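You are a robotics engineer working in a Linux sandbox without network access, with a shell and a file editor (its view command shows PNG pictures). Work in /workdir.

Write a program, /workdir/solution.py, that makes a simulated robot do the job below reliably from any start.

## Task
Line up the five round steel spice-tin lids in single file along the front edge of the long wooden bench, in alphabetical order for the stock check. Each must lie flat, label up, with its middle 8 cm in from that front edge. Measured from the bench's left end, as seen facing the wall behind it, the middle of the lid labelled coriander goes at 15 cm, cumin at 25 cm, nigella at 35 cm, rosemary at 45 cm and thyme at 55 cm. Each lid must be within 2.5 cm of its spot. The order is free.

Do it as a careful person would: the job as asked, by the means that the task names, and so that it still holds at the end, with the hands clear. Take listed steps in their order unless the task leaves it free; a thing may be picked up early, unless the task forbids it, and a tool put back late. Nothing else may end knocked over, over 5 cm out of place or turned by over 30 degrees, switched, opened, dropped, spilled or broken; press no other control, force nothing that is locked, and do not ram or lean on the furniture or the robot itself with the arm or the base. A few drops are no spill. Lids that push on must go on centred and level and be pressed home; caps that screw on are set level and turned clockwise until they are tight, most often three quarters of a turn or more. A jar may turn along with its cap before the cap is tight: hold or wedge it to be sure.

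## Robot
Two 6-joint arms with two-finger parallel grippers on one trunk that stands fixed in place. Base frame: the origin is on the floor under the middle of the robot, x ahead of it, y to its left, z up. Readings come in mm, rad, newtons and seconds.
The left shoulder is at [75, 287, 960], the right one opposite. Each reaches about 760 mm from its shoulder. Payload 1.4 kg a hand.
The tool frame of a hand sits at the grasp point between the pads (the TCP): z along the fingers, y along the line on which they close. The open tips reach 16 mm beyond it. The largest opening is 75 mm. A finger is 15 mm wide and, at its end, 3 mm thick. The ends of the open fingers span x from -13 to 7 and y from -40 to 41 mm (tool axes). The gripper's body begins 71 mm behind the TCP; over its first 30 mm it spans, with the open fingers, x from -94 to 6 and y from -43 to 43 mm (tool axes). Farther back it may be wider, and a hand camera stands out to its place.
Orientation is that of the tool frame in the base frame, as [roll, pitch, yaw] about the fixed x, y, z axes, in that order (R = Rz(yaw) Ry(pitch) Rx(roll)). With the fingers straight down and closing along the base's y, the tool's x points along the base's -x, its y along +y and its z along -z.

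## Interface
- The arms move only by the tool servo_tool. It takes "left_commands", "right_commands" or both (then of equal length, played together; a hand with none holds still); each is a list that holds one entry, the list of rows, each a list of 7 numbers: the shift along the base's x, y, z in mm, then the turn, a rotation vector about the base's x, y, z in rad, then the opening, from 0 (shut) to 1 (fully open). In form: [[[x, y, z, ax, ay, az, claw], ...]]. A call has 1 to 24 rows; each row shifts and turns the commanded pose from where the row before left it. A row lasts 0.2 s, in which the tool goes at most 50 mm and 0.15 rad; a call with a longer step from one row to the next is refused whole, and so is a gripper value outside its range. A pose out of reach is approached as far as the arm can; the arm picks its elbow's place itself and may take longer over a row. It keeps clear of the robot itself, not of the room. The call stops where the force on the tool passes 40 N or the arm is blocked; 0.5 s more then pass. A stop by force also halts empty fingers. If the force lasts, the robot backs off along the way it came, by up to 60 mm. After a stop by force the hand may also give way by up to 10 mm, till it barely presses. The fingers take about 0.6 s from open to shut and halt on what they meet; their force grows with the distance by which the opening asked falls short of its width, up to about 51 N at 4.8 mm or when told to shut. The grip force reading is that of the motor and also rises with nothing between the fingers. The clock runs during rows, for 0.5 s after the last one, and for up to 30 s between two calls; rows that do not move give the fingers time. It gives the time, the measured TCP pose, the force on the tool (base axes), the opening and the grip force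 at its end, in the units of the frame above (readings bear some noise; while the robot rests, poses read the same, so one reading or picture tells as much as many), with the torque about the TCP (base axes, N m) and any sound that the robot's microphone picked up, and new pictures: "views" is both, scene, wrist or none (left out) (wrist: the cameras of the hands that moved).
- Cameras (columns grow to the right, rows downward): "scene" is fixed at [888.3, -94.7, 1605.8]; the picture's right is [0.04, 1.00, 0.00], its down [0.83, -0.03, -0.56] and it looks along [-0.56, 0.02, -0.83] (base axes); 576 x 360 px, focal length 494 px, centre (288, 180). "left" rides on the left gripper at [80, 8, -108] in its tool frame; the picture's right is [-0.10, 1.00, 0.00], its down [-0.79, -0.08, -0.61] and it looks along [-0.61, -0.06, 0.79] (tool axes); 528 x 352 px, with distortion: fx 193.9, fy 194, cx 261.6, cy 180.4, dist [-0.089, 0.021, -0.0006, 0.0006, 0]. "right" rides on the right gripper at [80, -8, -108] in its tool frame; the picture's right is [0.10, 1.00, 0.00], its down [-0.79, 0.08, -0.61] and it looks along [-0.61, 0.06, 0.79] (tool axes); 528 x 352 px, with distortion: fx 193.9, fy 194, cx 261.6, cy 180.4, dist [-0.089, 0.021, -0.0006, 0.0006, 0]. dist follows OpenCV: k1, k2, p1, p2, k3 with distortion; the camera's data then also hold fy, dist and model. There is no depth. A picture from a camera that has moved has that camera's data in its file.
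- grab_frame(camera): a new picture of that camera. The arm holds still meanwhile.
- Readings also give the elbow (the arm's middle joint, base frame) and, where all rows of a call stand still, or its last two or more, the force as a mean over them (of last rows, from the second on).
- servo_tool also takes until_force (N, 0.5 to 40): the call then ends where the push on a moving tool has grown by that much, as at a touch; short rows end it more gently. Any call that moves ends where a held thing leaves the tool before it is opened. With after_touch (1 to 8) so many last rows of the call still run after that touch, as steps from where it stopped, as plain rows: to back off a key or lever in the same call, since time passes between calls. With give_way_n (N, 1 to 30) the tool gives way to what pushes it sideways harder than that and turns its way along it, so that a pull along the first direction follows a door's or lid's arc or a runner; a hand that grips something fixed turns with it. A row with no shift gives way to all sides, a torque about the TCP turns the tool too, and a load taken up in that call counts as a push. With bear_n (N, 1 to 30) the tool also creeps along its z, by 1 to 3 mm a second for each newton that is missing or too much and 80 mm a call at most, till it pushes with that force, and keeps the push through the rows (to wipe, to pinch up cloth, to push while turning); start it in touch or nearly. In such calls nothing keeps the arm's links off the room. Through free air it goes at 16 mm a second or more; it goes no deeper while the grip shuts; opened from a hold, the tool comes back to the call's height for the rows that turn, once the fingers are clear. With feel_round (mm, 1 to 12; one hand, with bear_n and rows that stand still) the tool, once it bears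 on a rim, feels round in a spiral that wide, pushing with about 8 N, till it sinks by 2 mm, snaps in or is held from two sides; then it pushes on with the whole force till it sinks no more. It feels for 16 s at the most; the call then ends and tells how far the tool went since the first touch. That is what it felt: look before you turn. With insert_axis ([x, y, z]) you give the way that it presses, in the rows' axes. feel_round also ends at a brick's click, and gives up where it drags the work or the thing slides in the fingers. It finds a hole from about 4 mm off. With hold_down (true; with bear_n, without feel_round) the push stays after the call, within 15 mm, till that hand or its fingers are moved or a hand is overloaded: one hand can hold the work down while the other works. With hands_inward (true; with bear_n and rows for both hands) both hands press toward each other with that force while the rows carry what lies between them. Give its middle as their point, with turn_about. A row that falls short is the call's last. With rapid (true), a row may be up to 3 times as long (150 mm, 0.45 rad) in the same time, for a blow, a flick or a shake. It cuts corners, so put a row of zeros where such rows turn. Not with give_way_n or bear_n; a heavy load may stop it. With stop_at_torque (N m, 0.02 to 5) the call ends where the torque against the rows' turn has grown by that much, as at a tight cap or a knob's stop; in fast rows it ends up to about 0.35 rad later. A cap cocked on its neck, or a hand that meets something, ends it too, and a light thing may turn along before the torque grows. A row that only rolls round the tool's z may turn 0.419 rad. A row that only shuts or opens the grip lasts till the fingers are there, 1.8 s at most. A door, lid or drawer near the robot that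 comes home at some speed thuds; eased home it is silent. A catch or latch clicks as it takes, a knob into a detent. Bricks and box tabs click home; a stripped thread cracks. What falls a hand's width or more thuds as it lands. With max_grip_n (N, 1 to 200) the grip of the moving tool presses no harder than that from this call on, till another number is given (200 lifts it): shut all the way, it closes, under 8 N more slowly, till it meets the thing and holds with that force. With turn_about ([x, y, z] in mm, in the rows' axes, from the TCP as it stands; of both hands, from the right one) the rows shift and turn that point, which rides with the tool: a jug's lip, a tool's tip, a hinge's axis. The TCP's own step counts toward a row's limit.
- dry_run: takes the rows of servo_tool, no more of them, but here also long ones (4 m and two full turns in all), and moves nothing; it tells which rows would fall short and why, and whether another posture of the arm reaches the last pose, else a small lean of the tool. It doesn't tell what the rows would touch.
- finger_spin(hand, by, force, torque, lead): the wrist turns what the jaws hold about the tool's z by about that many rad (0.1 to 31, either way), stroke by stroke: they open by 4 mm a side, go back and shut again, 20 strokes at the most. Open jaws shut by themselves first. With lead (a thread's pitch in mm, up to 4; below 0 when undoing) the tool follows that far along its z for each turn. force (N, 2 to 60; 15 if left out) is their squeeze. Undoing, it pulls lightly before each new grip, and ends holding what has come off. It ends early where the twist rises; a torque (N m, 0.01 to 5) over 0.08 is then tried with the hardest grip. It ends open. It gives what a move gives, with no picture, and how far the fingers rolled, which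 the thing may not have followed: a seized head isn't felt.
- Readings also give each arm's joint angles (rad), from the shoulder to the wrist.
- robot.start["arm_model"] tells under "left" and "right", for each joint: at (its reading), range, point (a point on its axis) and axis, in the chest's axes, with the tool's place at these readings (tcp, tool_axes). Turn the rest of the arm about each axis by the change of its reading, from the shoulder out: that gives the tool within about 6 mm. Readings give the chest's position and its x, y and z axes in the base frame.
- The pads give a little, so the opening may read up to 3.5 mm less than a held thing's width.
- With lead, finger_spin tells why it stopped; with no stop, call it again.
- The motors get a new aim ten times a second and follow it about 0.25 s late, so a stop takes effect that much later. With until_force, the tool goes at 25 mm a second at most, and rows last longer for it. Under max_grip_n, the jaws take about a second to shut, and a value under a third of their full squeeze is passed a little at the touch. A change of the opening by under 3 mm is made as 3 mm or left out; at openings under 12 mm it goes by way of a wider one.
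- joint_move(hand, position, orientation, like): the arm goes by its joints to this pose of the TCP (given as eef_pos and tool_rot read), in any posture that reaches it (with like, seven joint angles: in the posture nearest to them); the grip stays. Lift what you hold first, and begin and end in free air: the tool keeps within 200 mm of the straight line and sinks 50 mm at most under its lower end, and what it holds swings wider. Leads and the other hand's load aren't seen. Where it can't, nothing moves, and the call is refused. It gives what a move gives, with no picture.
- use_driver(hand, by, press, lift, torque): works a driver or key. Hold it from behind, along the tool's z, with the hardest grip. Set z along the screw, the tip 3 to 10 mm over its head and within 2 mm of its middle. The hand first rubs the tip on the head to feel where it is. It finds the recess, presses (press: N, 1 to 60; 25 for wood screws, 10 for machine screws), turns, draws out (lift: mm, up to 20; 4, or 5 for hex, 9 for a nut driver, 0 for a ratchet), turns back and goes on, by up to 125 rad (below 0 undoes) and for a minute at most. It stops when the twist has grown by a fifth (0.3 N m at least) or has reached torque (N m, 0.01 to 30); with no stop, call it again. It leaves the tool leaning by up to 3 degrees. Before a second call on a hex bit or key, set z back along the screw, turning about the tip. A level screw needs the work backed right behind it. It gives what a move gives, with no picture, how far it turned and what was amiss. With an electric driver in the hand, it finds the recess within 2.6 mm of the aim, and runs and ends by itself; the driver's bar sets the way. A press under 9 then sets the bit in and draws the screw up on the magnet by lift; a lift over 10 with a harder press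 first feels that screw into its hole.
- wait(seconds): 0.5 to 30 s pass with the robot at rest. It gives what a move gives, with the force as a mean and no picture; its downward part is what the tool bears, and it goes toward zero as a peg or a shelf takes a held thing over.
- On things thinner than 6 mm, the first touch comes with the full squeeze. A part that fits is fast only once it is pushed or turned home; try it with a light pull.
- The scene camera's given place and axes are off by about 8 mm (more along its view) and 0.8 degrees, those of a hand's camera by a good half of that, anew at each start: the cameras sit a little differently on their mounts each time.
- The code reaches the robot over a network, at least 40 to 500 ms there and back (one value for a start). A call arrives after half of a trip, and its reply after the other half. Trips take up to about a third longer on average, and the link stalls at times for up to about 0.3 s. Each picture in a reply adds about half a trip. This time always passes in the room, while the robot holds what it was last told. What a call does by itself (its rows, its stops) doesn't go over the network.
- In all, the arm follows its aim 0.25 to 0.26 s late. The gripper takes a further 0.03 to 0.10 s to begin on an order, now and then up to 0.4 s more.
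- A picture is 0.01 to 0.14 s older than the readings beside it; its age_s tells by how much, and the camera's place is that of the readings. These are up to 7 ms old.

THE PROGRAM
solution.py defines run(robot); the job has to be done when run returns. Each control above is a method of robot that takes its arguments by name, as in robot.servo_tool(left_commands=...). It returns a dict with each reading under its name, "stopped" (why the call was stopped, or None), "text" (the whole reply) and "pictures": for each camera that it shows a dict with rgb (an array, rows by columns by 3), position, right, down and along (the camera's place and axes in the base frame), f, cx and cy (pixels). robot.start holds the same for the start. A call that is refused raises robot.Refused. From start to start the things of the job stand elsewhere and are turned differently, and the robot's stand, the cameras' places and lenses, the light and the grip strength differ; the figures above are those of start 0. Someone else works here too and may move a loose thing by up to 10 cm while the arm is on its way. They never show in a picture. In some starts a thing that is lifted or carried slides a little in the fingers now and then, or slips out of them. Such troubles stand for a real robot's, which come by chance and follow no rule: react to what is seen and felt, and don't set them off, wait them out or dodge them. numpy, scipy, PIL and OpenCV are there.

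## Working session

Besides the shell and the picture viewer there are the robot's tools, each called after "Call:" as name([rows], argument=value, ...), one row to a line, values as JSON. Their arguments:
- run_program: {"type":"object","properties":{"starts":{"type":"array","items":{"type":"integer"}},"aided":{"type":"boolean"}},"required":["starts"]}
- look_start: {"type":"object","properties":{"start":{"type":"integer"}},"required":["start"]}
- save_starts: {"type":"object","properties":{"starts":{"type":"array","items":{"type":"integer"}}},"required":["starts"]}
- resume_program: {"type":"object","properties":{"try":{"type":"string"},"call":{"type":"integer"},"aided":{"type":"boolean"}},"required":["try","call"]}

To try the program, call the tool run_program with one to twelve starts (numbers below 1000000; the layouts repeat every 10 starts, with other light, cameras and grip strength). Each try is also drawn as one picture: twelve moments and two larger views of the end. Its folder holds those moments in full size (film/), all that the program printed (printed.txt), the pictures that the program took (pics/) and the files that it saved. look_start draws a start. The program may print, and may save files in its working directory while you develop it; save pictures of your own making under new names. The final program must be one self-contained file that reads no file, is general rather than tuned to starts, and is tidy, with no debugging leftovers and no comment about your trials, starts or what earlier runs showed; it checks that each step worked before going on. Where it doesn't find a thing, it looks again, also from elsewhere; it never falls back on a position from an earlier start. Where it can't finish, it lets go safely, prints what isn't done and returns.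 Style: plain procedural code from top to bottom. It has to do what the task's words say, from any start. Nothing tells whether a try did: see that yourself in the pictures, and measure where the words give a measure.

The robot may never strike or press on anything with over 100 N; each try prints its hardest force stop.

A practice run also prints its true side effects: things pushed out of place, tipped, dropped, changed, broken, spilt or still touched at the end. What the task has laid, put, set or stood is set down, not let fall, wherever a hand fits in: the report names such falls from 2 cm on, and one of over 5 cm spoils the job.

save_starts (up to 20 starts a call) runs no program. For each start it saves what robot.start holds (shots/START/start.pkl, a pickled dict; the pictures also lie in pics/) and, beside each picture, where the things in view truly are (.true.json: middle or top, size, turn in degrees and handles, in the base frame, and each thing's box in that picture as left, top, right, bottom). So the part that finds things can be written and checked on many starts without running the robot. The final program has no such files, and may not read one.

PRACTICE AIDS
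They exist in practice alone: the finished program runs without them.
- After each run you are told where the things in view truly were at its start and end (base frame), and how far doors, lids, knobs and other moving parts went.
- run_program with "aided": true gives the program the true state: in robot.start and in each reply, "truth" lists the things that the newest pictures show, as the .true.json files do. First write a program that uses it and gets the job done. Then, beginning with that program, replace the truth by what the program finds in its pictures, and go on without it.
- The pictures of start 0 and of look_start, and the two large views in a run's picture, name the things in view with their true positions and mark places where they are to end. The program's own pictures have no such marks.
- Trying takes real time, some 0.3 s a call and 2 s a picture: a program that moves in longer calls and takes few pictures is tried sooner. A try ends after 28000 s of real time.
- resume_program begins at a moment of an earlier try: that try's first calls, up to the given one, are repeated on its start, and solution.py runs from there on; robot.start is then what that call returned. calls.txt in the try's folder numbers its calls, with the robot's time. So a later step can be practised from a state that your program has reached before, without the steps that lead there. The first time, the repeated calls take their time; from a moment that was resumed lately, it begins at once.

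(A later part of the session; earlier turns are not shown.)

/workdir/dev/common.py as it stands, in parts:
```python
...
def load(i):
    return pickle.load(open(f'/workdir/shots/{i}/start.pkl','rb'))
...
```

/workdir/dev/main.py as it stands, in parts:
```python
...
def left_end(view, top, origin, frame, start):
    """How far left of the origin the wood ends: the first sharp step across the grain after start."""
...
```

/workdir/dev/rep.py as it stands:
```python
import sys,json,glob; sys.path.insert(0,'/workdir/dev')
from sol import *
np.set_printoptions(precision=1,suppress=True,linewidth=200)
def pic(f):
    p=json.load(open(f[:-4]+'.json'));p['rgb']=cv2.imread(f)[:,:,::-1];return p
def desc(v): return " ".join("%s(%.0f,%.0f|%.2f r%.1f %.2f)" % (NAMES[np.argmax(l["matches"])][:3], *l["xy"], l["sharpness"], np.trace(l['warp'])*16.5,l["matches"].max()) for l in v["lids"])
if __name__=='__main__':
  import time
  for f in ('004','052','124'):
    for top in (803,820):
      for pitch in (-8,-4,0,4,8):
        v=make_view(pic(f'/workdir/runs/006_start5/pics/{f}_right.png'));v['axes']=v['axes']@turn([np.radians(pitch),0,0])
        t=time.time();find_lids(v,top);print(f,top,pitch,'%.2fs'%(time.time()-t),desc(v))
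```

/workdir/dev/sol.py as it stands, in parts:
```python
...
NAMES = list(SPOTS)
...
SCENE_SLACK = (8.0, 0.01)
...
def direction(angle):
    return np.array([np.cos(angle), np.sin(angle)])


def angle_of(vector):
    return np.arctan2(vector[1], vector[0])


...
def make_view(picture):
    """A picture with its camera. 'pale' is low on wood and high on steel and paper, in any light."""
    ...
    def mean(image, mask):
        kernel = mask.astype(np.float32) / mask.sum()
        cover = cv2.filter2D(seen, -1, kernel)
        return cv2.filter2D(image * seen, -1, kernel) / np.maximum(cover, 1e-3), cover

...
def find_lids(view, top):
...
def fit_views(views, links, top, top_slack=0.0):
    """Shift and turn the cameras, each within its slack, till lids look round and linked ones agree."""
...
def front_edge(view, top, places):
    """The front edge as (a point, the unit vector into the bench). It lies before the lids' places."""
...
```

View /workdir/runs/014_start36/film.png

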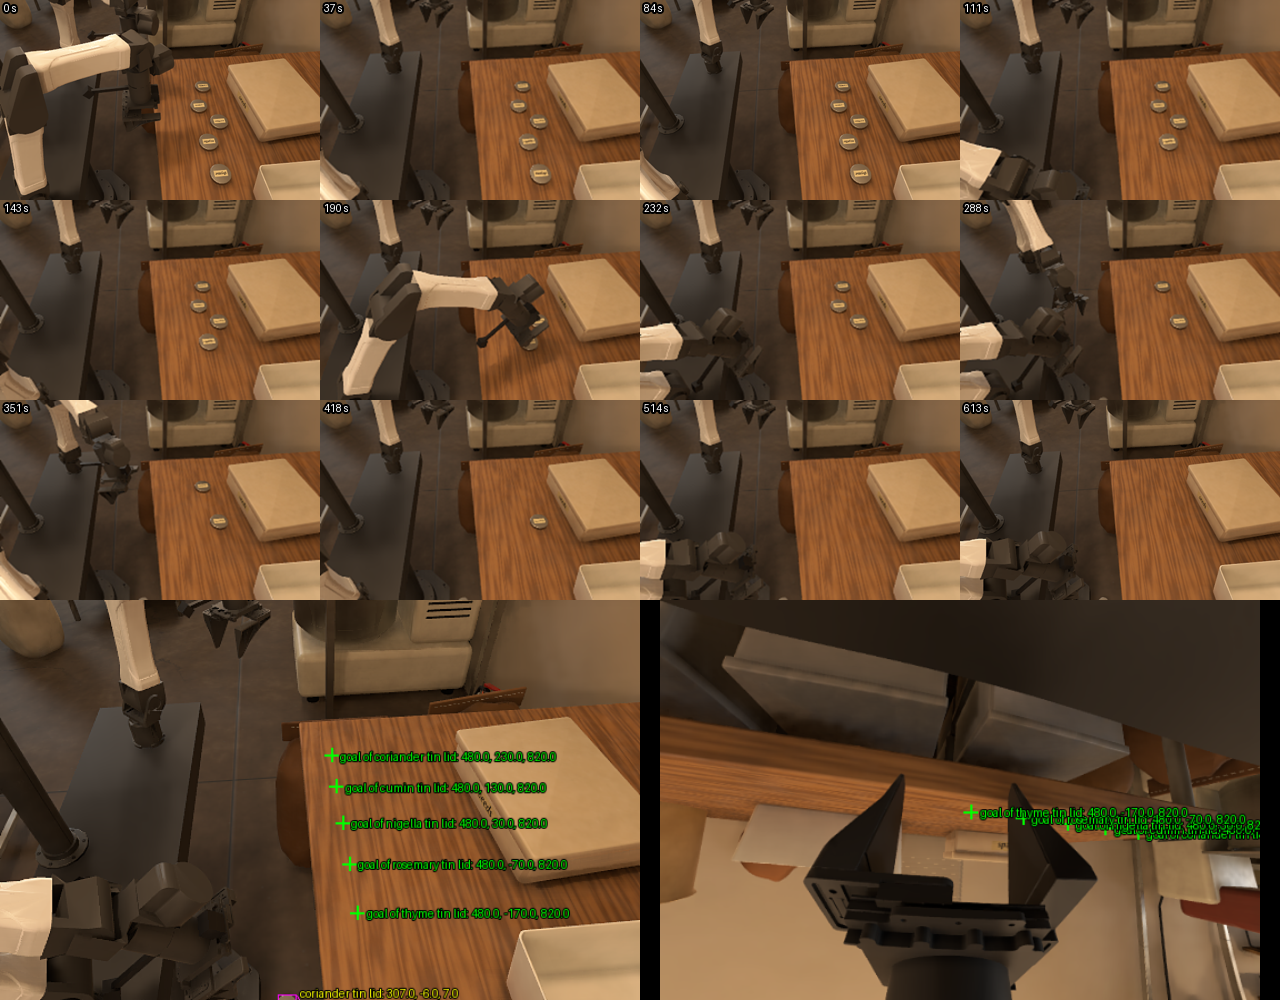

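```bash
cd /workdir; python3 - <<'E'
import cv2,numpy as np
a=[cv2.resize(cv2.imread(f'runs/014_start{s}/pics/001_scene.png'),None,fx=1.5,fy=1.5) for s in (36,32,40,50)]
cv2.imwrite('dev/t.png',np.vstack([np.hstack(a[:2]),np.hstack(a[2:])]))
E
cat dev/scene2.py; cat dev/common.py; sed -n 1,60p dev/why.py
```

```text
import sys; sys.path.insert(0,'/workdir/dev')
from rep import *
import sol
tr=sol.trace_rim
def one(f):
    s=int(f.split('start')[-1].split('/')[0]);t=json.load(open(glob.glob(f'/workdir/shots/{s%10}/**/*scene*.true.json',recursive=True)[0]))
    T=np.array([complex(*x['centre'][:2]) for x in t['things'] if 'lid' in x['name']]);o=[]
    for mode in (0,1):
        sol.trace_rim=tr if mode else (lambda v,c,z,far: None if far else tr(v,c,z,far))
        v=make_view(pic(f));v['prior']=(v['pos'],v['axes'],v['pos'],*SCENE_SLACK);find_lids(v,840.)
        top=fit_views([v],[],840.,100.);find_lids(v,top)
        b=np.array([complex(*l['xy']) for l in v['lids']]);a=T[np.abs(b[:,None]-T).argmin(1)]
        A=np.vdot(a-a.mean(),b-b.mean())/np.vdot(a-a.mean(),a-a.mean())
        e=front_edge(v,top,np.array([l['xy'] for l in v['lids']]))
        o.append('n%d far%d top%.0f scale%.3f res%.1f edge%s'%(len(b),sum(len(l['lines'])<31 for l in v['lids']),top,abs(A),np.abs((a-a.mean())*A+b.mean()-b).max(),e and round(e[0][0])))
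    return s,o[0] if o[0]==o[1] else o
if __name__=='__main__':
    from multiprocessing import Pool
    with Pool(2) as P:
        for r in P.imap(one,sorted(glob.glob('runs/009_start*/pics/000_scene.png')+glob.glob('runs/01[012]_start*/pics/000_scene.png'))): print(*r,flush=True)
import pickle,json,numpy as np,cv2
def load(i):
    return pickle.load(open(f'/workdir/shots/{i}/start.pkl','rb'))
def truth(i):
    th={}
    for c in ('scene','left','right'):
        t=json.load(open(f'/workdir/shots/{i}/pics/000_{c}.true.json'))
        for x in t['things']:
            if 'lid' in x['name']: th[x['name'].split()[0]]=np.array(x['centre'])
    return th
def proj(p,P):
    d=np.asarray(P,float)-p['position']
    x=d@p['right'];y=d@p['down'];z=d@p['along']
    x=x/z;y=y/z
    if 'dist' in p:
        k1,k2,p1,p2,k3=p['dist'];r2=x*x+y*y;g=1+k1*r2+k2*r2*r2+k3*r2**3
        x,y=x*g+2*p1*x*y+p2*(r2+2*x*x),y*g+p1*(r2+2*y*y)+2*p2*x*y
    return np.stack([p['f']*x+p['cx'],p.get('fy',p['f'])*y+p['cy']],-1)
def ortho(p,z,x0,x1,y0,y1,s):
    xs=np.arange(x1,x0,-s);ys=np.arange(y1,y0,-s)
    X,Y=np.meshgrid(xs,ys,indexing='ij')
    uv=proj(p,np.stack([X,Y,np.full_like(X,z)],-1)).astype(np.float32)
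    return cv2.remap(p['rgb'],uv[...,0],uv[...,1],cv2.INTER_CUBIC)
import glob
def runlog(d): return pickle.load(open(d+'/log.pkl','rb'))
def save(name,ims,cols,sc=1):
    ims=[np.dstack([i]*3) if i.ndim==2 else i for i in ims]
    ims=[cv2.resize(np.clip(i,0,255).astype(np.uint8),None,fx=sc,fy=sc,interpolation=cv2.INTER_CUBIC if sc>1 else cv2.INTER_AREA) for i in ims]
    H=max(i.shape[0] for i in ims);W=max(i.shape[1] for i in ims)
    ims=[cv2.copyMakeBorder(i,0,H-i.shape[0],0,W-i.shape[1],0) for i in ims]
    while len(ims)%cols: ims.append(np.zeros_like(ims[0]))
    cv2.imwrite('/workdir/dev/'+name+'.png',np.vstack([np.hstack(ims[r:r+cols]) for r in range(0,len(ims),cols)])[:,:,::-1])
import sys,pickle; sys.path.insert(0,'/workdir/dev')
from rep import *
import sol
def views(d):
    V=pickle.load(open(d+'/views.pkl','rb'));fs=sorted(f for f in glob.glob(d+'/pics/*.png') if 'scene' not in f and not f.split('/')[-1].startswith('000'))
    assert len(V)==len(fs),(len(V),len(fs))
    for s,f in zip(V,fs):
        v=make_view(pic(f));v['nominal']=(v['pos'],v['axes']);v.update({k:s[k] for k in ('pos','axes','tip','tool','mount','tip_in_camera','top','name')});v['hand']=None;v['found']=s['lids']
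        v['open']=np.unpackbits(s['open'])[:v['red'].size].reshape(v['red'].shape);v['f']=f
        yield v
def cands(v,z):
    points,score=disc_scores(v,z)
    for _ in range(8):
        at=np.unravel_index(np.argmax(score),score.shape);sc=score[at]
        if sc<0.02:break
        score[norm(points-points[at])<45]=0
        lid=trace_rim(v,points[at],z)
        if lid: lid['matches']=read_label(v,lid,z)
        yield points[at],sc,lid
if __name__=='__main__':
  d=sys.argv[1];tiles=[]
  for v in views(d):
    n=v['f'].split('/')[-1][:3]
    if n not in sys.argv[2:]: continue
    z=v['top']+14;print(n)
    im=cv2.resize(cv2.imread(v['f']),None,fx=3,fy=3,interpolation=cv2.INTER_CUBIC)
    pale=cv2.resize(np.clip((v['pale']+.7)*330,0,255).astype(np.uint8),None,fx=3,fy=3,interpolation=cv2.INTER_CUBIC)
    for p,sc,lid in cands(v,z):
        print('  ',p,'%.2f'%sc,lid and 'xy %s sharp %.2f share %.2f warp %s match %.2f'%(lid['xy'],lid['sharpness'],lid['share'],(lid['warp']*33).ravel()[[0,1,3]],lid['matches'].max()))
        if lid:
            r=lid['lines']@v['axes'].T;e=v['pos'][:2]+r[:,:2]*((z-v['pos'][2])/r[:,2:])
            for q in project(v,e,z): cv2.circle(im,tuple(np.round(q*3+1).astype(int)),1,(0,255,0),-1)
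    tiles.append(np.hstack([im[240:660,:840],cv2.cvtColor(pale,8)[240:660,:840]]))
  cv2.imwrite('/workdir/dev/o.png',np.vstack(tiles))
```

View /workdir/dev/t.png

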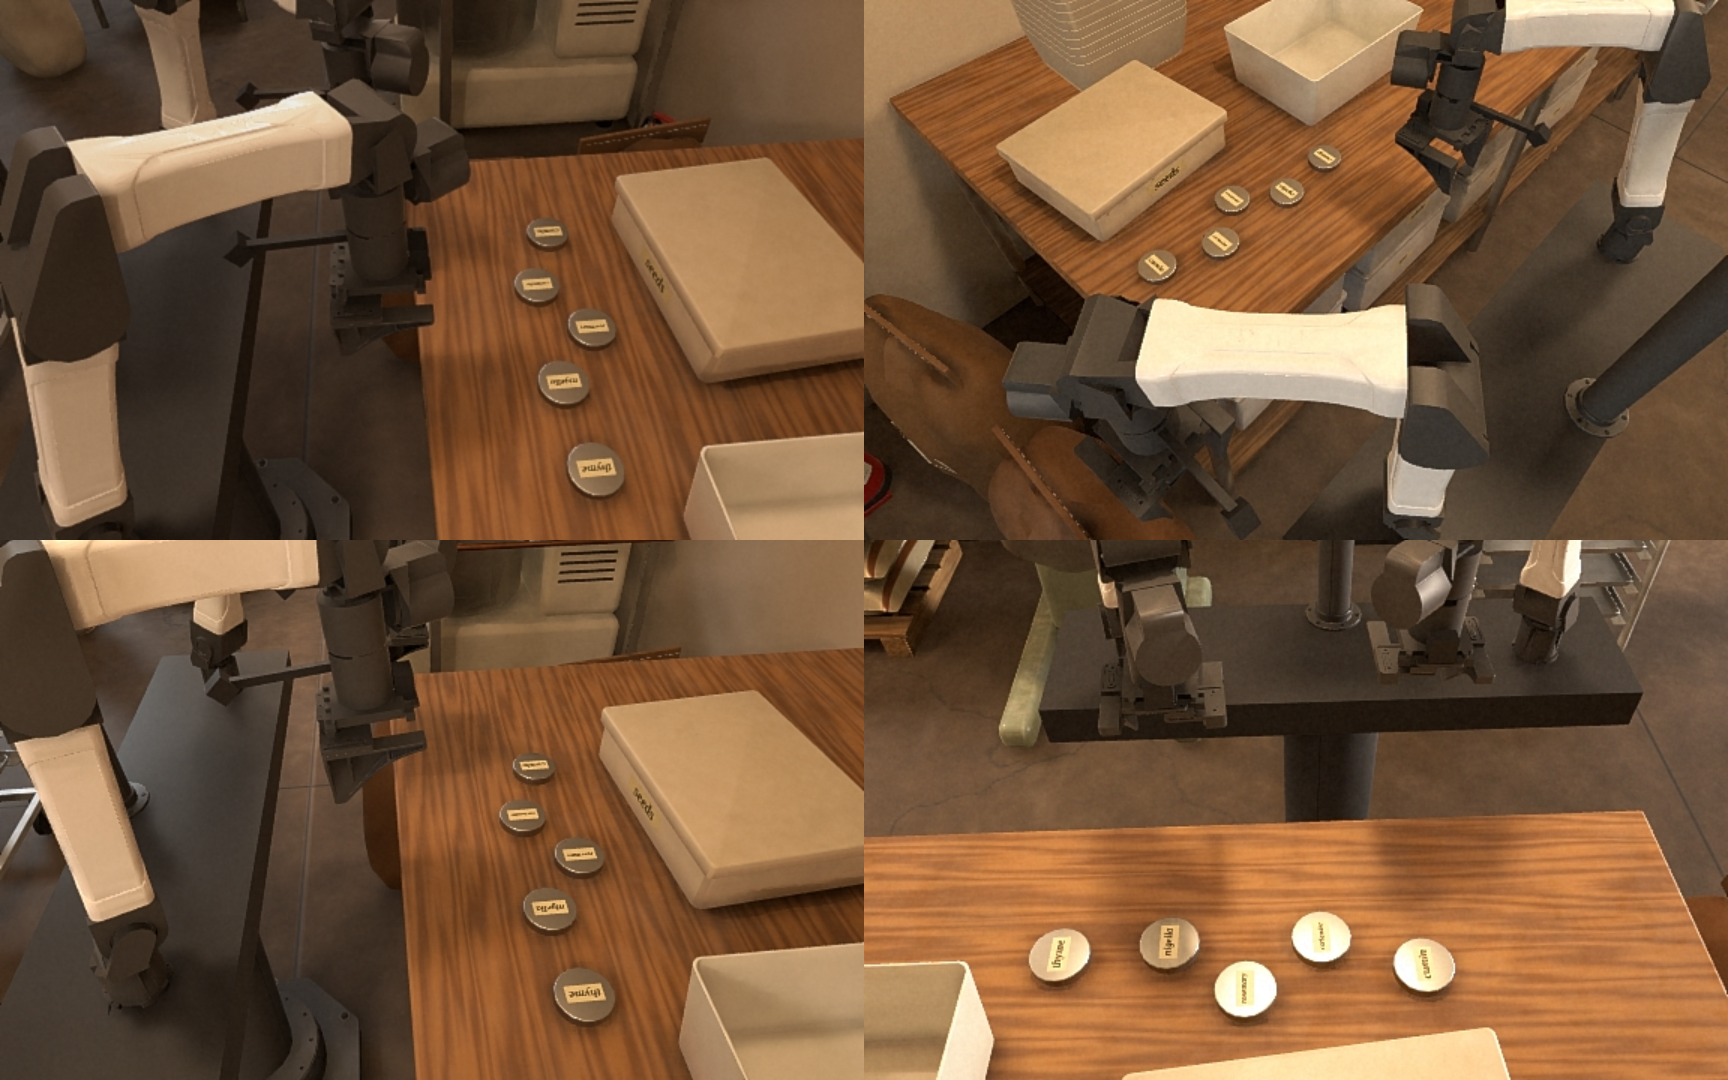

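```bash
cd /workdir; ls shots | wc -l; cat dev/rep.py; python3 - <<'E'
import json,glob,numpy as np
S={}
for f in glob.glob('runs/*_start*/pics/000_scene.json')+glob.glob('shots/*/pics/000_scene.json'):
    s=int(f.split('/')[1].split('start')[-1]);S[s]=json.load(open(f))
print(list(S[0].keys()))
for s in sorted(S):
    j=S[s];k=[k for k in j if 'pos' in k][0]
    print(s,np.round(j[k]).astype(int),end=' | ')
E
```

```text
20
import sys,json,glob; sys.path.insert(0,'/workdir/dev')
from sol import *
np.set_printoptions(precision=1,suppress=True,linewidth=200)
def pic(f):
    p=json.load(open(f[:-4]+'.json'));p['rgb']=cv2.imread(f)[:,:,::-1];return p
def desc(v): return " ".join("%s(%.0f,%.0f|%.2f r%.1f %.2f)" % (NAMES[np.argmax(l["matches"])][:3], *l["xy"], l["sharpness"], np.trace(l['warp'])*16.5,l["matches"].max()) for l in v["lids"])
if __name__=='__main__':
  import time
  for f in ('004','052','124'):
    for top in (803,820):
      for pitch in (-8,-4,0,4,8):
        v=make_view(pic(f'/workdir/runs/006_start5/pics/{f}_right.png'));v['axes']=v['axes']@turn([np.radians(pitch),0,0])
        t=time.time();find_lids(v,top);print(f,top,pitch,'%.2fs'%(time.time()-t),desc(v))
['position', 'right', 'down', 'along', 'f', 'cx', 'cy', 'age_s']
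0 [ 888  -95 1606] | 1 [1080 -259 1364] | 2 [1128  211 1354] | 3 [ 564  812 1514] | 4 [1011 -370 1342] | 5 [ 923  862 1826] | 6 [ 873 -475 1436] | 7 [ 410  787 1577] | 8 [ 943 -180 1563] | 9 [ 989 -314 1428] | 10 [1073   80 1369] | 11 [ 873  179 1606] | 12 [ 939  508 1401] | 13 [ 590  702 1617] | 14 [ 934   87 1524] | 15 [ 744  634 1478] | 16 [ 827 -427 1514] | 17 [1103   15 1468] | 18 [ 749 -537 1579] | 19 [ 668  423 1576] | 20 [1056 -322 1357] | 21 [ 606 -439 1608] | 22 [ 169  544 1672] | 23 [ 916  361 1516] | 24 [1034 -299 1355] | 25 [1047   65 1475] | 26 [ 882 -174 1599] | 27 [ 762  787 1460] | 28 [1079 -346 1357] | 29 [ 911 -293 1526] | 30 [1009 -149 1486] | 31 [1108   94 1385] | 32 [  68  535 1630] | 33 [1030  383 1361] | 34 [ 608 -665 1410] | 35 [ 572  886 1416] | 36 [ 380 -561 1522] | 37 [ 790 -219 1633] | 38 [ 856  170 1566] | 39 [1026  -95 1463] | 40 [ 342 -710 1452] | 41 [ 990  -43 1540] | 48 [ 897 -226 1604] | 50 [ 952 -104 1550] | 100 [1035 -365 1361] | 101 [1086   94 1419] | 102 [1125   54 1391] | 103 [1037  269 1418] | 104 [ 774  701 1724] | 105 [1013  -10 1506] | 106 [ 966  271 1472] | 107 [ 472  851 1499] | 108 [ 890 -488 1509] | 109 [1052  -72 1431] | 110 [1016  202 1399] | 111 [ 870 -461 1454] | 112 [ 752 -372 1573] | 113 [ 784  412 1592] | 114 [1001  268 1351] | 115 [ 962 -269 1469] | 116 [ 926  292 1499] | 117 [1021  288 1505] | 118 [ 804  294 1525] | 119 [ 706  470 1518] | 120 [1037 -177 1445] | 121 [1178 -133 1833] | 123 [1113  753 1575] | 127 [1001  620 1407] | 128 [ 628  524 1895] | 
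```

Call:
save_starts(starts=[1000,1001,1002,1003,1004,1005,1006,1007,1008,1009,1010,1011,1012,1013,1014,1015,1016,1017,1018,1019])

```text
shots/1000: start.pkl, pics/000_scene.true.json, pics/000_right.true.json, pics/000_left.true.json
shots/1001: start.pkl, pics/000_scene.true.json, pics/000_right.true.json, pics/000_left.true.json
shots/1002: start.pkl, pics/000_scene.true.json, pics/000_right.true.json, pics/000_left.true.json
shots/1003: start.pkl, pics/000_scene.true.json, pics/000_right.true.json, pics/000_left.true.json
shots/1004: start.pkl, pics/000_scene.true.json, pics/000_right.true.json, pics/000_left.true.json
shots/1005: start.pkl, pics/000_scene.true.json, pics/000_right.true.json, pics/000_left.true.json
shots/1006: start.pkl, pics/000_scene.true.json, pics/000_right.true.json, pics/000_left.true.json
shots/1007: start.pkl, pics/000_scene.true.json, pics/000_right.true.json, pics/000_left.true.json
shots/1008: start.pkl, pics/000_scene.true.json, pics/000_right.true.json, pics/000_left.true.json
shots/1009: start.pkl, pics/000_scene.true.json, pics/000_right.true.json, pics/000_left.true.json
shots/1010: start.pkl, pics/000_scene.true.json, pics/000_right.true.json, pics/000_left.true.json
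shots/1011: start.pkl, pics/000_scene.true.json, pics/000_right.true.json, pics/000_left.true.json
shots/1012: start.pkl, pics/000_scene.true.json, pics/000_right.true.json, pics/000_left.true.json
shots/1013: start.pkl, pics/000_scene.true.json, pics/000_right.true.json, pics/000_left.true.json
shots/1014: start.pkl, pics/000_scene.true.json, pics/000_right.true.json, pics/000_left.true.json
shots/1015: start.pkl, pics/000_scene.true.json, pics/000_right.true.json, pics/000_left.true.json
shots/1016: start.pkl, pics/000_scene.true.json, pics/000_right.true.json, pics/000_left.true.json
shots/1017: start.pkl, pics/000_scene.true.json, pics/000_right.true.json, pics/000_left.true.json
shots/1018: start.pkl, pics/000_scene.true.json, pics/000_right.true.json, pics/000_left.true.json
shots/1019: start.pkl, pics/000_scene.true.json, pics/000_right.true.json, pics/000_left.true.json
```

Call:
save_starts(starts=[1020,1021,1022,1023,1024,1025,1026,1027,1028,1029,1030,1031,1032,1033,1034,1035,1036,1037,1038,1039])

```text
shots/1020: start.pkl, pics/000_scene.true.json, pics/000_right.true.json, pics/000_left.true.json
shots/1021: start.pkl, pics/000_scene.true.json, pics/000_right.true.json, pics/000_left.true.json
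shots/1022: start.pkl, pics/000_scene.true.json, pics/000_right.true.json, pics/000_left.true.json
shots/1023: start.pkl, pics/000_scene.true.json, pics/000_right.true.json, pics/000_left.true.json
shots/1024: start.pkl, pics/000_scene.true.json, pics/000_right.true.json, pics/000_left.true.json
shots/1025: start.pkl, pics/000_scene.true.json, pics/000_right.true.json, pics/000_left.true.json
shots/1026: start.pkl, pics/000_scene.true.json, pics/000_right.true.json, pics/000_left.true.json
shots/1027: start.pkl, pics/000_scene.true.json, pics/000_right.true.json, pics/000_left.true.json
shots/1028: start.pkl, pics/000_scene.true.json, pics/000_right.true.json, pics/000_left.true.json
shots/1029: start.pkl, pics/000_scene.true.json, pics/000_right.true.json, pics/000_left.true.json
shots/1030: start.pkl, pics/000_scene.true.json, pics/000_right.true.json, pics/000_left.true.json
shots/1031: start.pkl, pics/000_scene.true.json, pics/000_right.true.json, pics/000_left.true.json
shots/1032: start.pkl, pics/000_scene.true.json, pics/000_right.true.json, pics/000_left.true.json
shots/1033: start.pkl, pics/000_scene.true.json, pics/000_right.true.json, pics/000_left.true.json
shots/1034: start.pkl, pics/000_scene.true.json, pics/000_right.true.json, pics/000_left.true.json
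shots/1035: start.pkl, pics/000_scene.true.json, pics/000_right.true.json, pics/000_left.true.json
shots/1036: start.pkl, pics/000_scene.true.json, pics/000_right.true.json, pics/000_left.true.json
shots/1037: start.pkl, pics/000_scene.true.json, pics/000_right.true.json, pics/000_left.true.json
shots/1038: start.pkl, pics/000_scene.true.json, pics/000_right.true.json, pics/000_left.true.json
shots/1039: start.pkl, pics/000_scene.true.json, pics/000_right.true.json, pics/000_left.true.json
```

Call:
save_starts(starts=[1040,1041,1042,1043,1044,1045,1046,1047,1048,1049,1050,1051,1052,1053,1054,1055,1056,1057,1058,1059])

```text
shots/1040: start.pkl, pics/000_scene.true.json, pics/000_right.true.json, pics/000_left.true.json
shots/1041: start.pkl, pics/000_scene.true.json, pics/000_right.true.json, pics/000_left.true.json
shots/1042: start.pkl, pics/000_scene.true.json, pics/000_right.true.json, pics/000_left.true.json
shots/1043: start.pkl, pics/000_scene.true.json, pics/000_right.true.json, pics/000_left.true.json
shots/1044: start.pkl, pics/000_scene.true.json, pics/000_right.true.json, pics/000_left.true.json
shots/1045: start.pkl, pics/000_scene.true.json, pics/000_right.true.json, pics/000_left.true.json
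shots/1046: start.pkl, pics/000_scene.true.json, pics/000_right.true.json, pics/000_left.true.json
shots/1047: start.pkl, pics/000_scene.true.json, pics/000_right.true.json, pics/000_left.true.json
shots/1048: start.pkl, pics/000_scene.true.json, pics/000_right.true.json, pics/000_left.true.json
shots/1049: start.pkl, pics/000_scene.true.json, pics/000_right.true.json, pics/000_left.true.json
shots/1050: start.pkl, pics/000_scene.true.json, pics/000_right.true.json, pics/000_left.true.json
shots/1051: start.pkl, pics/000_scene.true.json, pics/000_right.true.json, pics/000_left.true.json
shots/1052: start.pkl, pics/000_scene.true.json, pics/000_right.true.json, pics/000_left.true.json
shots/1053: start.pkl, pics/000_scene.true.json, pics/000_right.true.json, pics/000_left.true.json
shots/1054: start.pkl, pics/000_scene.true.json, pics/000_right.true.json, pics/000_left.true.json
shots/1055: start.pkl, pics/000_scene.true.json, pics/000_right.true.json, pics/000_left.true.json
shots/1056: start.pkl, pics/000_scene.true.json, pics/000_right.true.json, pics/000_left.true.json
shots/1057: start.pkl, pics/000_scene.true.json, pics/000_right.true.json, pics/000_left.true.json
shots/1058: start.pkl, pics/000_scene.true.json, pics/000_right.true.json, pics/000_left.true.json
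shots/1059: start.pkl, pics/000_scene.true.json, pics/000_right.true.json, pics/000_left.true.json
```

Call:
save_starts(starts=[1060,1061,1062,1063,1064,1065,1066,1067,1068,1069,1070,1071,1072,1073,1074,1075,1076,1077,1078,1079])

```text
shots/1060: start.pkl, pics/000_scene.true.json, pics/000_right.true.json, pics/000_left.true.json
shots/1061: start.pkl, pics/000_scene.true.json, pics/000_right.true.json, pics/000_left.true.json
shots/1062: start.pkl, pics/000_scene.true.json, pics/000_right.true.json, pics/000_left.true.json
shots/1063: start.pkl, pics/000_scene.true.json, pics/000_right.true.json, pics/000_left.true.json
shots/1064: start.pkl, pics/000_scene.true.json, pics/000_right.true.json, pics/000_left.true.json
shots/1065: start.pkl, pics/000_scene.true.json, pics/000_right.true.json, pics/000_left.true.json
shots/1066: start.pkl, pics/000_scene.true.json, pics/000_right.true.json, pics/000_left.true.json
shots/1067: start.pkl, pics/000_scene.true.json, pics/000_right.true.json, pics/000_left.true.json
shots/1068: start.pkl, pics/000_scene.true.json, pics/000_right.true.json, pics/000_left.true.json
shots/1069: start.pkl, pics/000_scene.true.json, pics/000_right.true.json, pics/000_left.true.json
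shots/1070: start.pkl, pics/000_scene.true.json, pics/000_right.true.json, pics/000_left.true.json
shots/1071: start.pkl, pics/000_scene.true.json, pics/000_right.true.json, pics/000_left.true.json
shots/1072: start.pkl, pics/000_scene.true.json, pics/000_right.true.json, pics/000_left.true.json
shots/1073: start.pkl, pics/000_scene.true.json, pics/000_right.true.json, pics/000_left.true.json
shots/1074: start.pkl, pics/000_scene.true.json, pics/000_right.true.json, pics/000_left.true.json
shots/1075: start.pkl, pics/000_scene.true.json, pics/000_right.true.json, pics/000_left.true.json
shots/1076: start.pkl, pics/000_scene.true.json, pics/000_right.true.json, pics/000_left.true.json
shots/1077: start.pkl, pics/000_scene.true.json, pics/000_right.true.json, pics/000_left.true.json
shots/1078: start.pkl, pics/000_scene.true.json, pics/000_right.true.json, pics/000_left.true.json
shots/1079: start.pkl, pics/000_scene.true.json, pics/000_right.true.json, pics/000_left.true.json
```

Call:
save_starts(starts=[1080,1081,1082,1083,1084,1085,1086,1087,1088,1089,1090,1091,1092,1093,1094,1095,1096,1097,1098,1099])

```text
shots/1080: start.pkl, pics/000_scene.true.json, pics/000_right.true.json, pics/000_left.true.json
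shots/1081: start.pkl, pics/000_scene.true.json, pics/000_right.true.json, pics/000_left.true.json
shots/1082: start.pkl, pics/000_scene.true.json, pics/000_right.true.json, pics/000_left.true.json
shots/1083: start.pkl, pics/000_scene.true.json, pics/000_right.true.json, pics/000_left.true.json
shots/1084: start.pkl, pics/000_scene.true.json, pics/000_right.true.json, pics/000_left.true.json
shots/1085: start.pkl, pics/000_scene.true.json, pics/000_right.true.json, pics/000_left.true.json
shots/1086: start.pkl, pics/000_scene.true.json, pics/000_right.true.json, pics/000_left.true.json
shots/1087: start.pkl, pics/000_scene.true.json, pics/000_right.true.json, pics/000_left.true.json
shots/1088: start.pkl, pics/000_scene.true.json, pics/000_right.true.json, pics/000_left.true.json
shots/1089: start.pkl, pics/000_scene.true.json, pics/000_right.true.json, pics/000_left.true.json
shots/1090: start.pkl, pics/000_scene.true.json, pics/000_right.true.json, pics/000_left.true.json
shots/1091: start.pkl, pics/000_scene.true.json, pics/000_right.true.json, pics/000_left.true.json
shots/1092: start.pkl, pics/000_scene.true.json, pics/000_right.true.json, pics/000_left.true.json
shots/1093: start.pkl, pics/000_scene.true.json, pics/000_right.true.json, pics/000_left.true.json
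shots/1094: start.pkl, pics/000_scene.true.json, pics/000_right.true.json, pics/000_left.true.json
shots/1095: start.pkl, pics/000_scene.true.json, pics/000_right.true.json, pics/000_left.true.json
shots/1096: start.pkl, pics/000_scene.true.json, pics/000_right.true.json, pics/000_left.true.json
shots/1097: start.pkl, pics/000_scene.true.json, pics/000_right.true.json, pics/000_left.true.json
shots/1098: start.pkl, pics/000_scene.true.json, pics/000_right.true.json, pics/000_left.true.json
shots/1099: start.pkl, pics/000_scene.true.json, pics/000_right.true.json, pics/000_left.true.json
```

Call:
save_starts(starts=[1100,1101,1102,1103,1104,1105,1106,1107,1108,1109,1110,1111,1112,1113,1114,1115,1116,1117,1118,1119])

```text
shots/1100: start.pkl, pics/000_scene.true.json, pics/000_right.true.json, pics/000_left.true.json
shots/1101: start.pkl, pics/000_scene.true.json, pics/000_right.true.json, pics/000_left.true.json
shots/1102: start.pkl, pics/000_scene.true.json, pics/000_right.true.json, pics/000_left.true.json
shots/1103: start.pkl, pics/000_scene.true.json, pics/000_right.true.json, pics/000_left.true.json
shots/1104: start.pkl, pics/000_scene.true.json, pics/000_right.true.json, pics/000_left.true.json
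shots/1105: start.pkl, pics/000_scene.true.json, pics/000_right.true.json, pics/000_left.true.json
shots/1106: start.pkl, pics/000_scene.true.json, pics/000_right.true.json, pics/000_left.true.json
shots/1107: start.pkl, pics/000_scene.true.json, pics/000_right.true.json, pics/000_left.true.json
shots/1108: start.pkl, pics/000_scene.true.json, pics/000_right.true.json, pics/000_left.true.json
shots/1109: start.pkl, pics/000_scene.true.json, pics/000_right.true.json, pics/000_left.true.json
shots/1110: start.pkl, pics/000_scene.true.json, pics/000_right.true.json, pics/000_left.true.json
shots/1111: start.pkl, pics/000_scene.true.json, pics/000_right.true.json, pics/000_left.true.json
shots/1112: start.pkl, pics/000_scene.true.json, pics/000_right.true.json, pics/000_left.true.json
shots/1113: start.pkl, pics/000_scene.true.json, pics/000_right.true.json, pics/000_left.true.json
shots/1114: start.pkl, pics/000_scene.true.json, pics/000_right.true.json, pics/000_left.true.json
shots/1115: start.pkl, pics/000_scene.true.json, pics/000_right.true.json, pics/000_left.true.json
shots/1116: start.pkl, pics/000_scene.true.json, pics/000_right.true.json, pics/000_left.true.json
shots/1117: start.pkl, pics/000_scene.true.json, pics/000_right.true.json, pics/000_left.true.json
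shots/1118: start.pkl, pics/000_scene.true.json, pics/000_right.true.json, pics/000_left.true.json
shots/1119: start.pkl, pics/000_scene.true.json, pics/000_right.true.json, pics/000_left.true.json
```

Call:
save_starts(starts=[1120,1121,1122,1123,1124,1125,1126,1127,1128,1129,1130,1131,1132,1133,1134,1135,1136,1137,1138,1139])

```text
shots/1120: start.pkl, pics/000_scene.true.json, pics/000_right.true.json, pics/000_left.true.json
shots/1121: start.pkl, pics/000_scene.true.json, pics/000_right.true.json, pics/000_left.true.json
shots/1122: start.pkl, pics/000_scene.true.json, pics/000_right.true.json, pics/000_left.true.json
shots/1123: start.pkl, pics/000_scene.true.json, pics/000_right.true.json, pics/000_left.true.json
shots/1124: start.pkl, pics/000_scene.true.json, pics/000_right.true.json, pics/000_left.true.json
shots/1125: start.pkl, pics/000_scene.true.json, pics/000_right.true.json, pics/000_left.true.json
shots/1126: start.pkl, pics/000_scene.true.json, pics/000_right.true.json, pics/000_left.true.json
shots/1127: start.pkl, pics/000_scene.true.json, pics/000_right.true.json, pics/000_left.true.json
shots/1128: start.pkl, pics/000_scene.true.json, pics/000_right.true.json, pics/000_left.true.json
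shots/1129: start.pkl, pics/000_scene.true.json, pics/000_right.true.json, pics/000_left.true.json
shots/1130: start.pkl, pics/000_scene.true.json, pics/000_right.true.json, pics/000_left.true.json
shots/1131: start.pkl, pics/000_scene.true.json, pics/000_right.true.json, pics/000_left.true.json
shots/1132: start.pkl, pics/000_scene.true.json, pics/000_right.true.json, pics/000_left.true.json
shots/1133: start.pkl, pics/000_scene.true.json, pics/000_right.true.json, pics/000_left.true.json
shots/1134: start.pkl, pics/000_scene.true.json, pics/000_right.true.json, pics/000_left.true.json
shots/1135: start.pkl, pics/000_scene.true.json, pics/000_right.true.json, pics/000_left.true.json
shots/1136: start.pkl, pics/000_scene.true.json, pics/000_right.true.json, pics/000_left.true.json
shots/1137: start.pkl, pics/000_scene.true.json, pics/000_right.true.json, pics/000_left.true.json
shots/1138: start.pkl, pics/000_scene.true.json, pics/000_right.true.json, pics/000_left.true.json
shots/1139: start.pkl, pics/000_scene.true.json, pics/000_right.true.json, pics/000_left.true.json
```

```bash
cd /workdir; cat > dev/scene3.py <<'E'
import sys; sys.path.insert(0,'/workdir/dev')
from rep import *
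import sol,pickle
cv2.setNumThreads(1)
def truth(s):
    t=json.load(open(glob.glob(f'/workdir/shots/{s%10}/**/*scene*.true.json',recursive=True)[0]))
    T={x['name'][:3]:complex(*(x.get('centre') or x['top'])[:2]) for x in t['things']}
    return np.array([T[n[:3]] for n in NAMES]),T['lon']+complex(-130,830)
def files():
    S={}
    for f in glob.glob('/workdir/runs/*_start*/pics/000_scene.png')+glob.glob('/workdir/shots/*/pics/000_scene.png'):
        S[int(f.split('/')[3].split('start')[-1])]=f
    return sorted(S.items())
def one(a):
    s,f=a;T,C=truth(s)
    for top in (824.,924.):
        v=make_view(pic(f));v['prior']=(v['pos'],v['axes'],v['pos'],*SCENE_SLACK);find_lids(v,top)
        if len(v['lids'])>=2: break
    else: return s,None
    top=fit_views([v],[],top,100.);find_lids(v,top)
    b=np.array([complex(*l['xy']) for l in v['lids']]);a=T[np.abs(b[:,None]-T).argmin(1)]
    A=np.vdot(a-a.mean(),b-b.mean())/np.vdot(a-a.mean(),a-a.mean())
    g=lambda z:(z-a.mean())*A+b.mean()
    return s,dict(f=f,pos=v['pos'],axes=v['axes'],top=top,lids=v['lids'],A=A,res=np.abs(g(a)-b).max(),corner=g(C))
if __name__=='__main__':
    from multiprocessing import Pool
    with Pool(2) as P: R=dict(P.map(one,files()))
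    pickle.dump(R,open('/workdir/dev/scenes.pkl','wb'))
E
nproc; time python3 dev/scene3.py; cat > dev/scene4.py <<'E'
import sys; sys.path.insert(0,'/workdir/dev')
from scene3 import *
R=pickle.load(open('/workdir/dev/scenes.pkl','rb'))
def getview(r):
    v=make_view(pic(r['f']));v.update(pos=r['pos'],axes=r['axes'],lids=r['lids']);return v
if __name__=='__main__':
  E=[]
  for s,r in R.items():
    if r is None: print(s,'no lids');continue
    v=getview(r);e=front_edge(v,r['top'],np.array([l['xy'] for l in v['lids']]))
    c=np.array([r['corner'].real,r['corner'].imag]);mid=c+350*direction(np.angle(r['A'])-np.pi/2)
    err=None if e is None else (e[0]-mid)@e[1]
    ang=None if e is None else np.degrees(angle_of(e[1])-np.angle(r['A']))
    if e is not None:E.append((err,ang))
    if e is None or abs(err)>6 or abs(ang)>1 or len(v['lids'])<5 or r['res']>4: print(s,'cam',r['pos'].round(),'n',len(v['lids']),'res %.1f scale %.3f top %.0f'%(r['res'],abs(r['A']),r['top']),e and 'err %.1f ang %.2f'%(err,ang))
  print(len(R),np.percentile(np.abs(E),[50,90,95],axis=0))
E
python3 dev/scene4.py
```

```text
2
Still running in the background as job /tmp/bash_jobs.1000/4c6755da9294 (pid 7166).
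```

```bash
cat /tmp/bash_jobs.1000/4c6755da9294/stdout /tmp/bash_jobs.1000/4c6755da9294/stderr | cut -c1-200
```

```text
2
10 cam [1073.   80. 1369.] n 5 res 0.8 scale 1.000 top 814 err -6.1 ang 0.20
22 cam [ 169.  544. 1672.] n 5 res 0.4 scale 1.004 top 803 err -9.2 ang -0.14
28 cam [1079. -346. 1357.] n 5 res 0.6 scale 0.989 top 819 err -7.4 ang 0.02
30 cam [1009. -149. 1486.] n 5 res 0.6 scale 0.982 top 848 err -6.7 ang 0.23
31 cam [1108.   94. 1385.] n 5 res 0.6 scale 0.988 top 835 err -9.0 ang 0.15
32 cam [  68.  535. 1630.] n 5 res 0.6 scale 0.998 top 792 err -17.5 ang 0.28
36 cam [ 380. -561. 1522.] n 5 res 0.6 scale 0.996 top 814 err -246.5 ang -0.29
101 cam [1086.   94. 1419.] n 5 res 0.6 scale 1.003 top 827 err -6.8 ang 0.10
102 cam [1125.   54. 1391.] n 5 res 0.5 scale 0.987 top 824 err -7.0 ang 0.04
1019 cam [1011. -325. 1389.] n 5 res 0.7 scale 0.990 top 849 err -6.1 ang -0.05
1032 cam [1106.  203. 1395.] n 5 res 0.5 scale 0.986 top 828 err -7.1 ang 0.18
1040 cam [1040.  162. 1387.] n 5 res 0.9 scale 0.993 top 828 err -7.8 ang 0.44
1047 cam [ 966. -283. 1444.] n 4 res 1.4 scale 0.984 top 796 err -4.2 ang -0.79
1049 cam [1019. -736. 1629.] n 4 res 1.6 scale 0.988 top 799 err 1.4 ang -0.49
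1052 cam [1109. -109. 1386.] n 5 res 0.8 scale 0.983 top 843 err -10.1 ang -0.04
1055 cam [1025.  403. 1408.] n 5 res 0.6 scale 1.002 top 821 err -6.1 ang 0.28
1067 cam [ 455. -408. 1621.] n 5 res 0.3 scale 0.998 top 812 err -2.7 ang 1.54
1080 cam [1116.  129. 1849.] n 5 res 0.9 scale 0.982 top 833 err -6.9 ang 0.50
1085 cam [ 965. -274. 1433.] n 4 res 1.0 scale 0.993 top 798 err -3.5 ang -0.43
1093 cam [1100.   26. 1351.] n 5 res 0.8 scale 0.995 top 841 err -9.4 ang 0.29
1097 cam [1081. -168. 1369.] n 5 res 2.0 scale 0.989 top 803 err -6.5 ang -0.73
1107 cam [  17.  551. 1646.] n 5 res 0.4 scale 1.010 top 796 err -15.7 ang 0.17
1109 cam [ 486. -568. 1552.] n 5 res 0.9 scale 0.988 top 837 err -202.0 ang -0.63
1112 cam [1190. -440. 1694.] n 4 res 1.2 scale 0.975 top 800 err -3.8 ang -0.60
1115 cam [ 152.  628. 1656.] n 5 res 0.8 scale 0.983 top 806 err -9.6 ang 0.27
1117 cam [1113.  420. 1402.] n 5 res 0.7 scale 0.994 top 819 err -6.3 ang 0.28
1122 cam [1176.  254. 1414.] n 5 res 0.9 scale 0.988 top 830 err -9.9 ang 0.35
1131 cam [1051. -162. 1451.] n 5 res 0.6 scale 0.982 top 838 err -6.4 ang -0.10
1132 cam [1017. -328. 1378.] n 4 res 1.2 scale 0.978 top 817 err -5.2 ang -0.62
209 [[3.  0.2]
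 [6.1 0.5]
 [7.7 0.7]]

real	15m57.112s
user	30m23.417s
sys	0m37.640s
```

```bash
cd /workdir; cat > dev/endstat2.py <<'E'
import sys,glob,re,json,numpy as np
for run in sys.argv[1:]:
  for d in sorted(glob.glob('/workdir/runs/%s_start*'%run),key=lambda d:int(d.split('start')[-1])):
    s=int(d.split('start')[-1]);t=json.load(open(glob.glob(f'/workdir/shots/{s%10}/**/*scene*.true.json',recursive=True)[0]))
    T={x['name'][:3]:complex(*(x.get('centre') or x['top'])[:2]) for x in t['things']}
    corner=T['lon']+complex(-130,830)
    L=open(d+'/debug.txt').read().splitlines()
    sv=next(l for l in L if 'SURVEY' in l)
    M={m[0]:complex(float(m[1]),float(m[2])) for m in re.findall(r'(\w{3})\((-?\d+),(-?\d+) miss',sv)}
    k=list(M);a=np.array([T[i] for i in k]);b=np.array([M[i] for i in k])
    A=np.vdot(a-a.mean(),b-b.mean())/np.vdot(a-a.mean(),a-a.mean())
    c=(corner-a.mean())*A+b.mean()
    out=[];last='scene';first=True
    for l in L:
        if 'BEARINGS' in l:break
        if ' view ' in l: last='L'+l.split()[4]
        if 'left_end' in l:
            x=l.split()[1];out.append(('S' if first else last)+':'+('-' if x=='None' else '%.0f'%(float(x)-c.imag)));first=False
    print(s,' '.join(out),end=' | ')
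E
python3 dev/endstat2.py 008 009 010 011 014
cat > dev/scene5.py <<'E'
import sys; sys.path.insert(0,'/workdir/dev')
from scene4 import *
E=[]
for s,r in R.items():
    v=getview(r);a=np.angle(r['A']);frame=np.array([direction(a),direction(a+np.pi/2)]);c=np.array([r['corner'].real,r['corner'].imag])
    start=np.median((np.array([l['xy'] for l in v['lids']])-c)@frame[1])
    e=left_end(v,r['top'],c,frame,start)
    if e is None or abs(e)>12: print(s,r['pos'].round(),e and round(e),end=' | ')
    else: E.append(e)
print(len(E),np.percentile(E,[5,50,95]))
E
echo; echo; python3 dev/scene5.py
```

```text
5 S:1 L4:3 | 8 S:-1 L4:- L4:8 L3:6 | 10 S:6 L4:- L2:-9 | 11 S:1 L4:-0 | 12 S:-2 L4:-3 | 13 S:- L4:0 L3:2 | 14 S:3 L5:- L3:7 | 15 S:-3 L4:2 | 16 S:-6 L4:- L4:2 | 17 S:-2 L4:-2 | 18 S:-6 L3:- L4:9 L1:10 | 19 S:- L4:- L5:-0 L3:4 | 20 S:-4 L4:- L3:8 L2:6 | 21 S:-3 L4:2 | 22 S:9 L4:-2 | 23 S:2 L4:1 | 24 S:-4 L4:- L4:7 L3:7 | 25 S:-1 L4:-1 | 26 S:-1 L4:0 | 27 S:2 L4:-1 | 28 S:-1 L4:- L3:7 | 29 S:-5 L3:- L3:17 L3:7 | 30 S:1 L4:- L1:10 L0:9 | 31 S:1 L3:6 | 100 S:-3 L4:- L2:9 L1:12 | 101 S:2 L3:5 | 102 S:0 L3:2 | 103 S:1 L4:-1 | 104 S:2 L4:- L4:6 | 105 S:-2 L3:4 | 106 S:1 L4:- L5:3 | 107 S:1 L4:1 | 108 S:-2 L1:- L0:- L0:34 L0:10 | 109 S:1 L3:- L3:4 | 104 S:1 L4:- L4:5 | 107 S:1 L3:1 | 110 S:6 L4:- L1:9 | 111 S:-4 L3:5 | 112 S:-3 L3:3 | 113 S:1 L4:-2 | 114 S:4 L4:- L3:1 | 115 S:-4 L4:0 | 116 S:3 L3:7 | 117 S:-1 L4:-1 | 118 S:- L4:- L3:9 L2:9 | 119 S:- L4:- L5:-0 L3:4 | 32 S:141 L3:-0 L3:-0 | 33 S:1 L4:-1 | 34 S:-8 L4:- L4:4 | 35 S:2 L4:-3 | 36 S:-199 L3:- L2:-206 | 37 S:-2 L3:1 | 38 S:6 L3:- L3:2 | 39 S:-1 L3:- L3:-1 | 40 S:2 L4:- L3:2 | 41 S:-2 L3:3 | 48 S:-0 L4:- L3:4 | 50 S:3 L4:- L2:1 | 

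13 [ 590.  702. 1617.] None | 19 [ 668.  423. 1577.] None | 32 [  68.  535. 1630.] -41 | 118 [ 804.  294. 1525.] None | 119 [ 706.  470. 1519.] None | 128 [ 628.  524. 1895.] None | 1014 [ 795.  472. 1391.] None | 1016 [ 874.  470. 1398.] 13 | 1020 [1076.  625. 1581.] 14 | 1024 [ 603.  345. 1612.] None | 1026 [ 585.  469. 1559.] None | 1036 [ 641.  412. 1588.] None | 1041 [ 596.  464. 1580.] None | 1046 [ 576.  465. 1565.] None | 1050 [ 691.  515. 1419.] None | 1054 [ 697.  501. 1432.] None | 1061 [ 943.  472. 1346.] 15 | 1086 [ 739.  541. 1422.] None | 1103 [ 484.  794. 1552.] None | 1107 [  17.  551. 1646.] 132 | 1118 [1064.  108. 1364.] None | 1124 [ 776.  347. 1527.] None | 187 [-7.6 -0.1  8.1]
```

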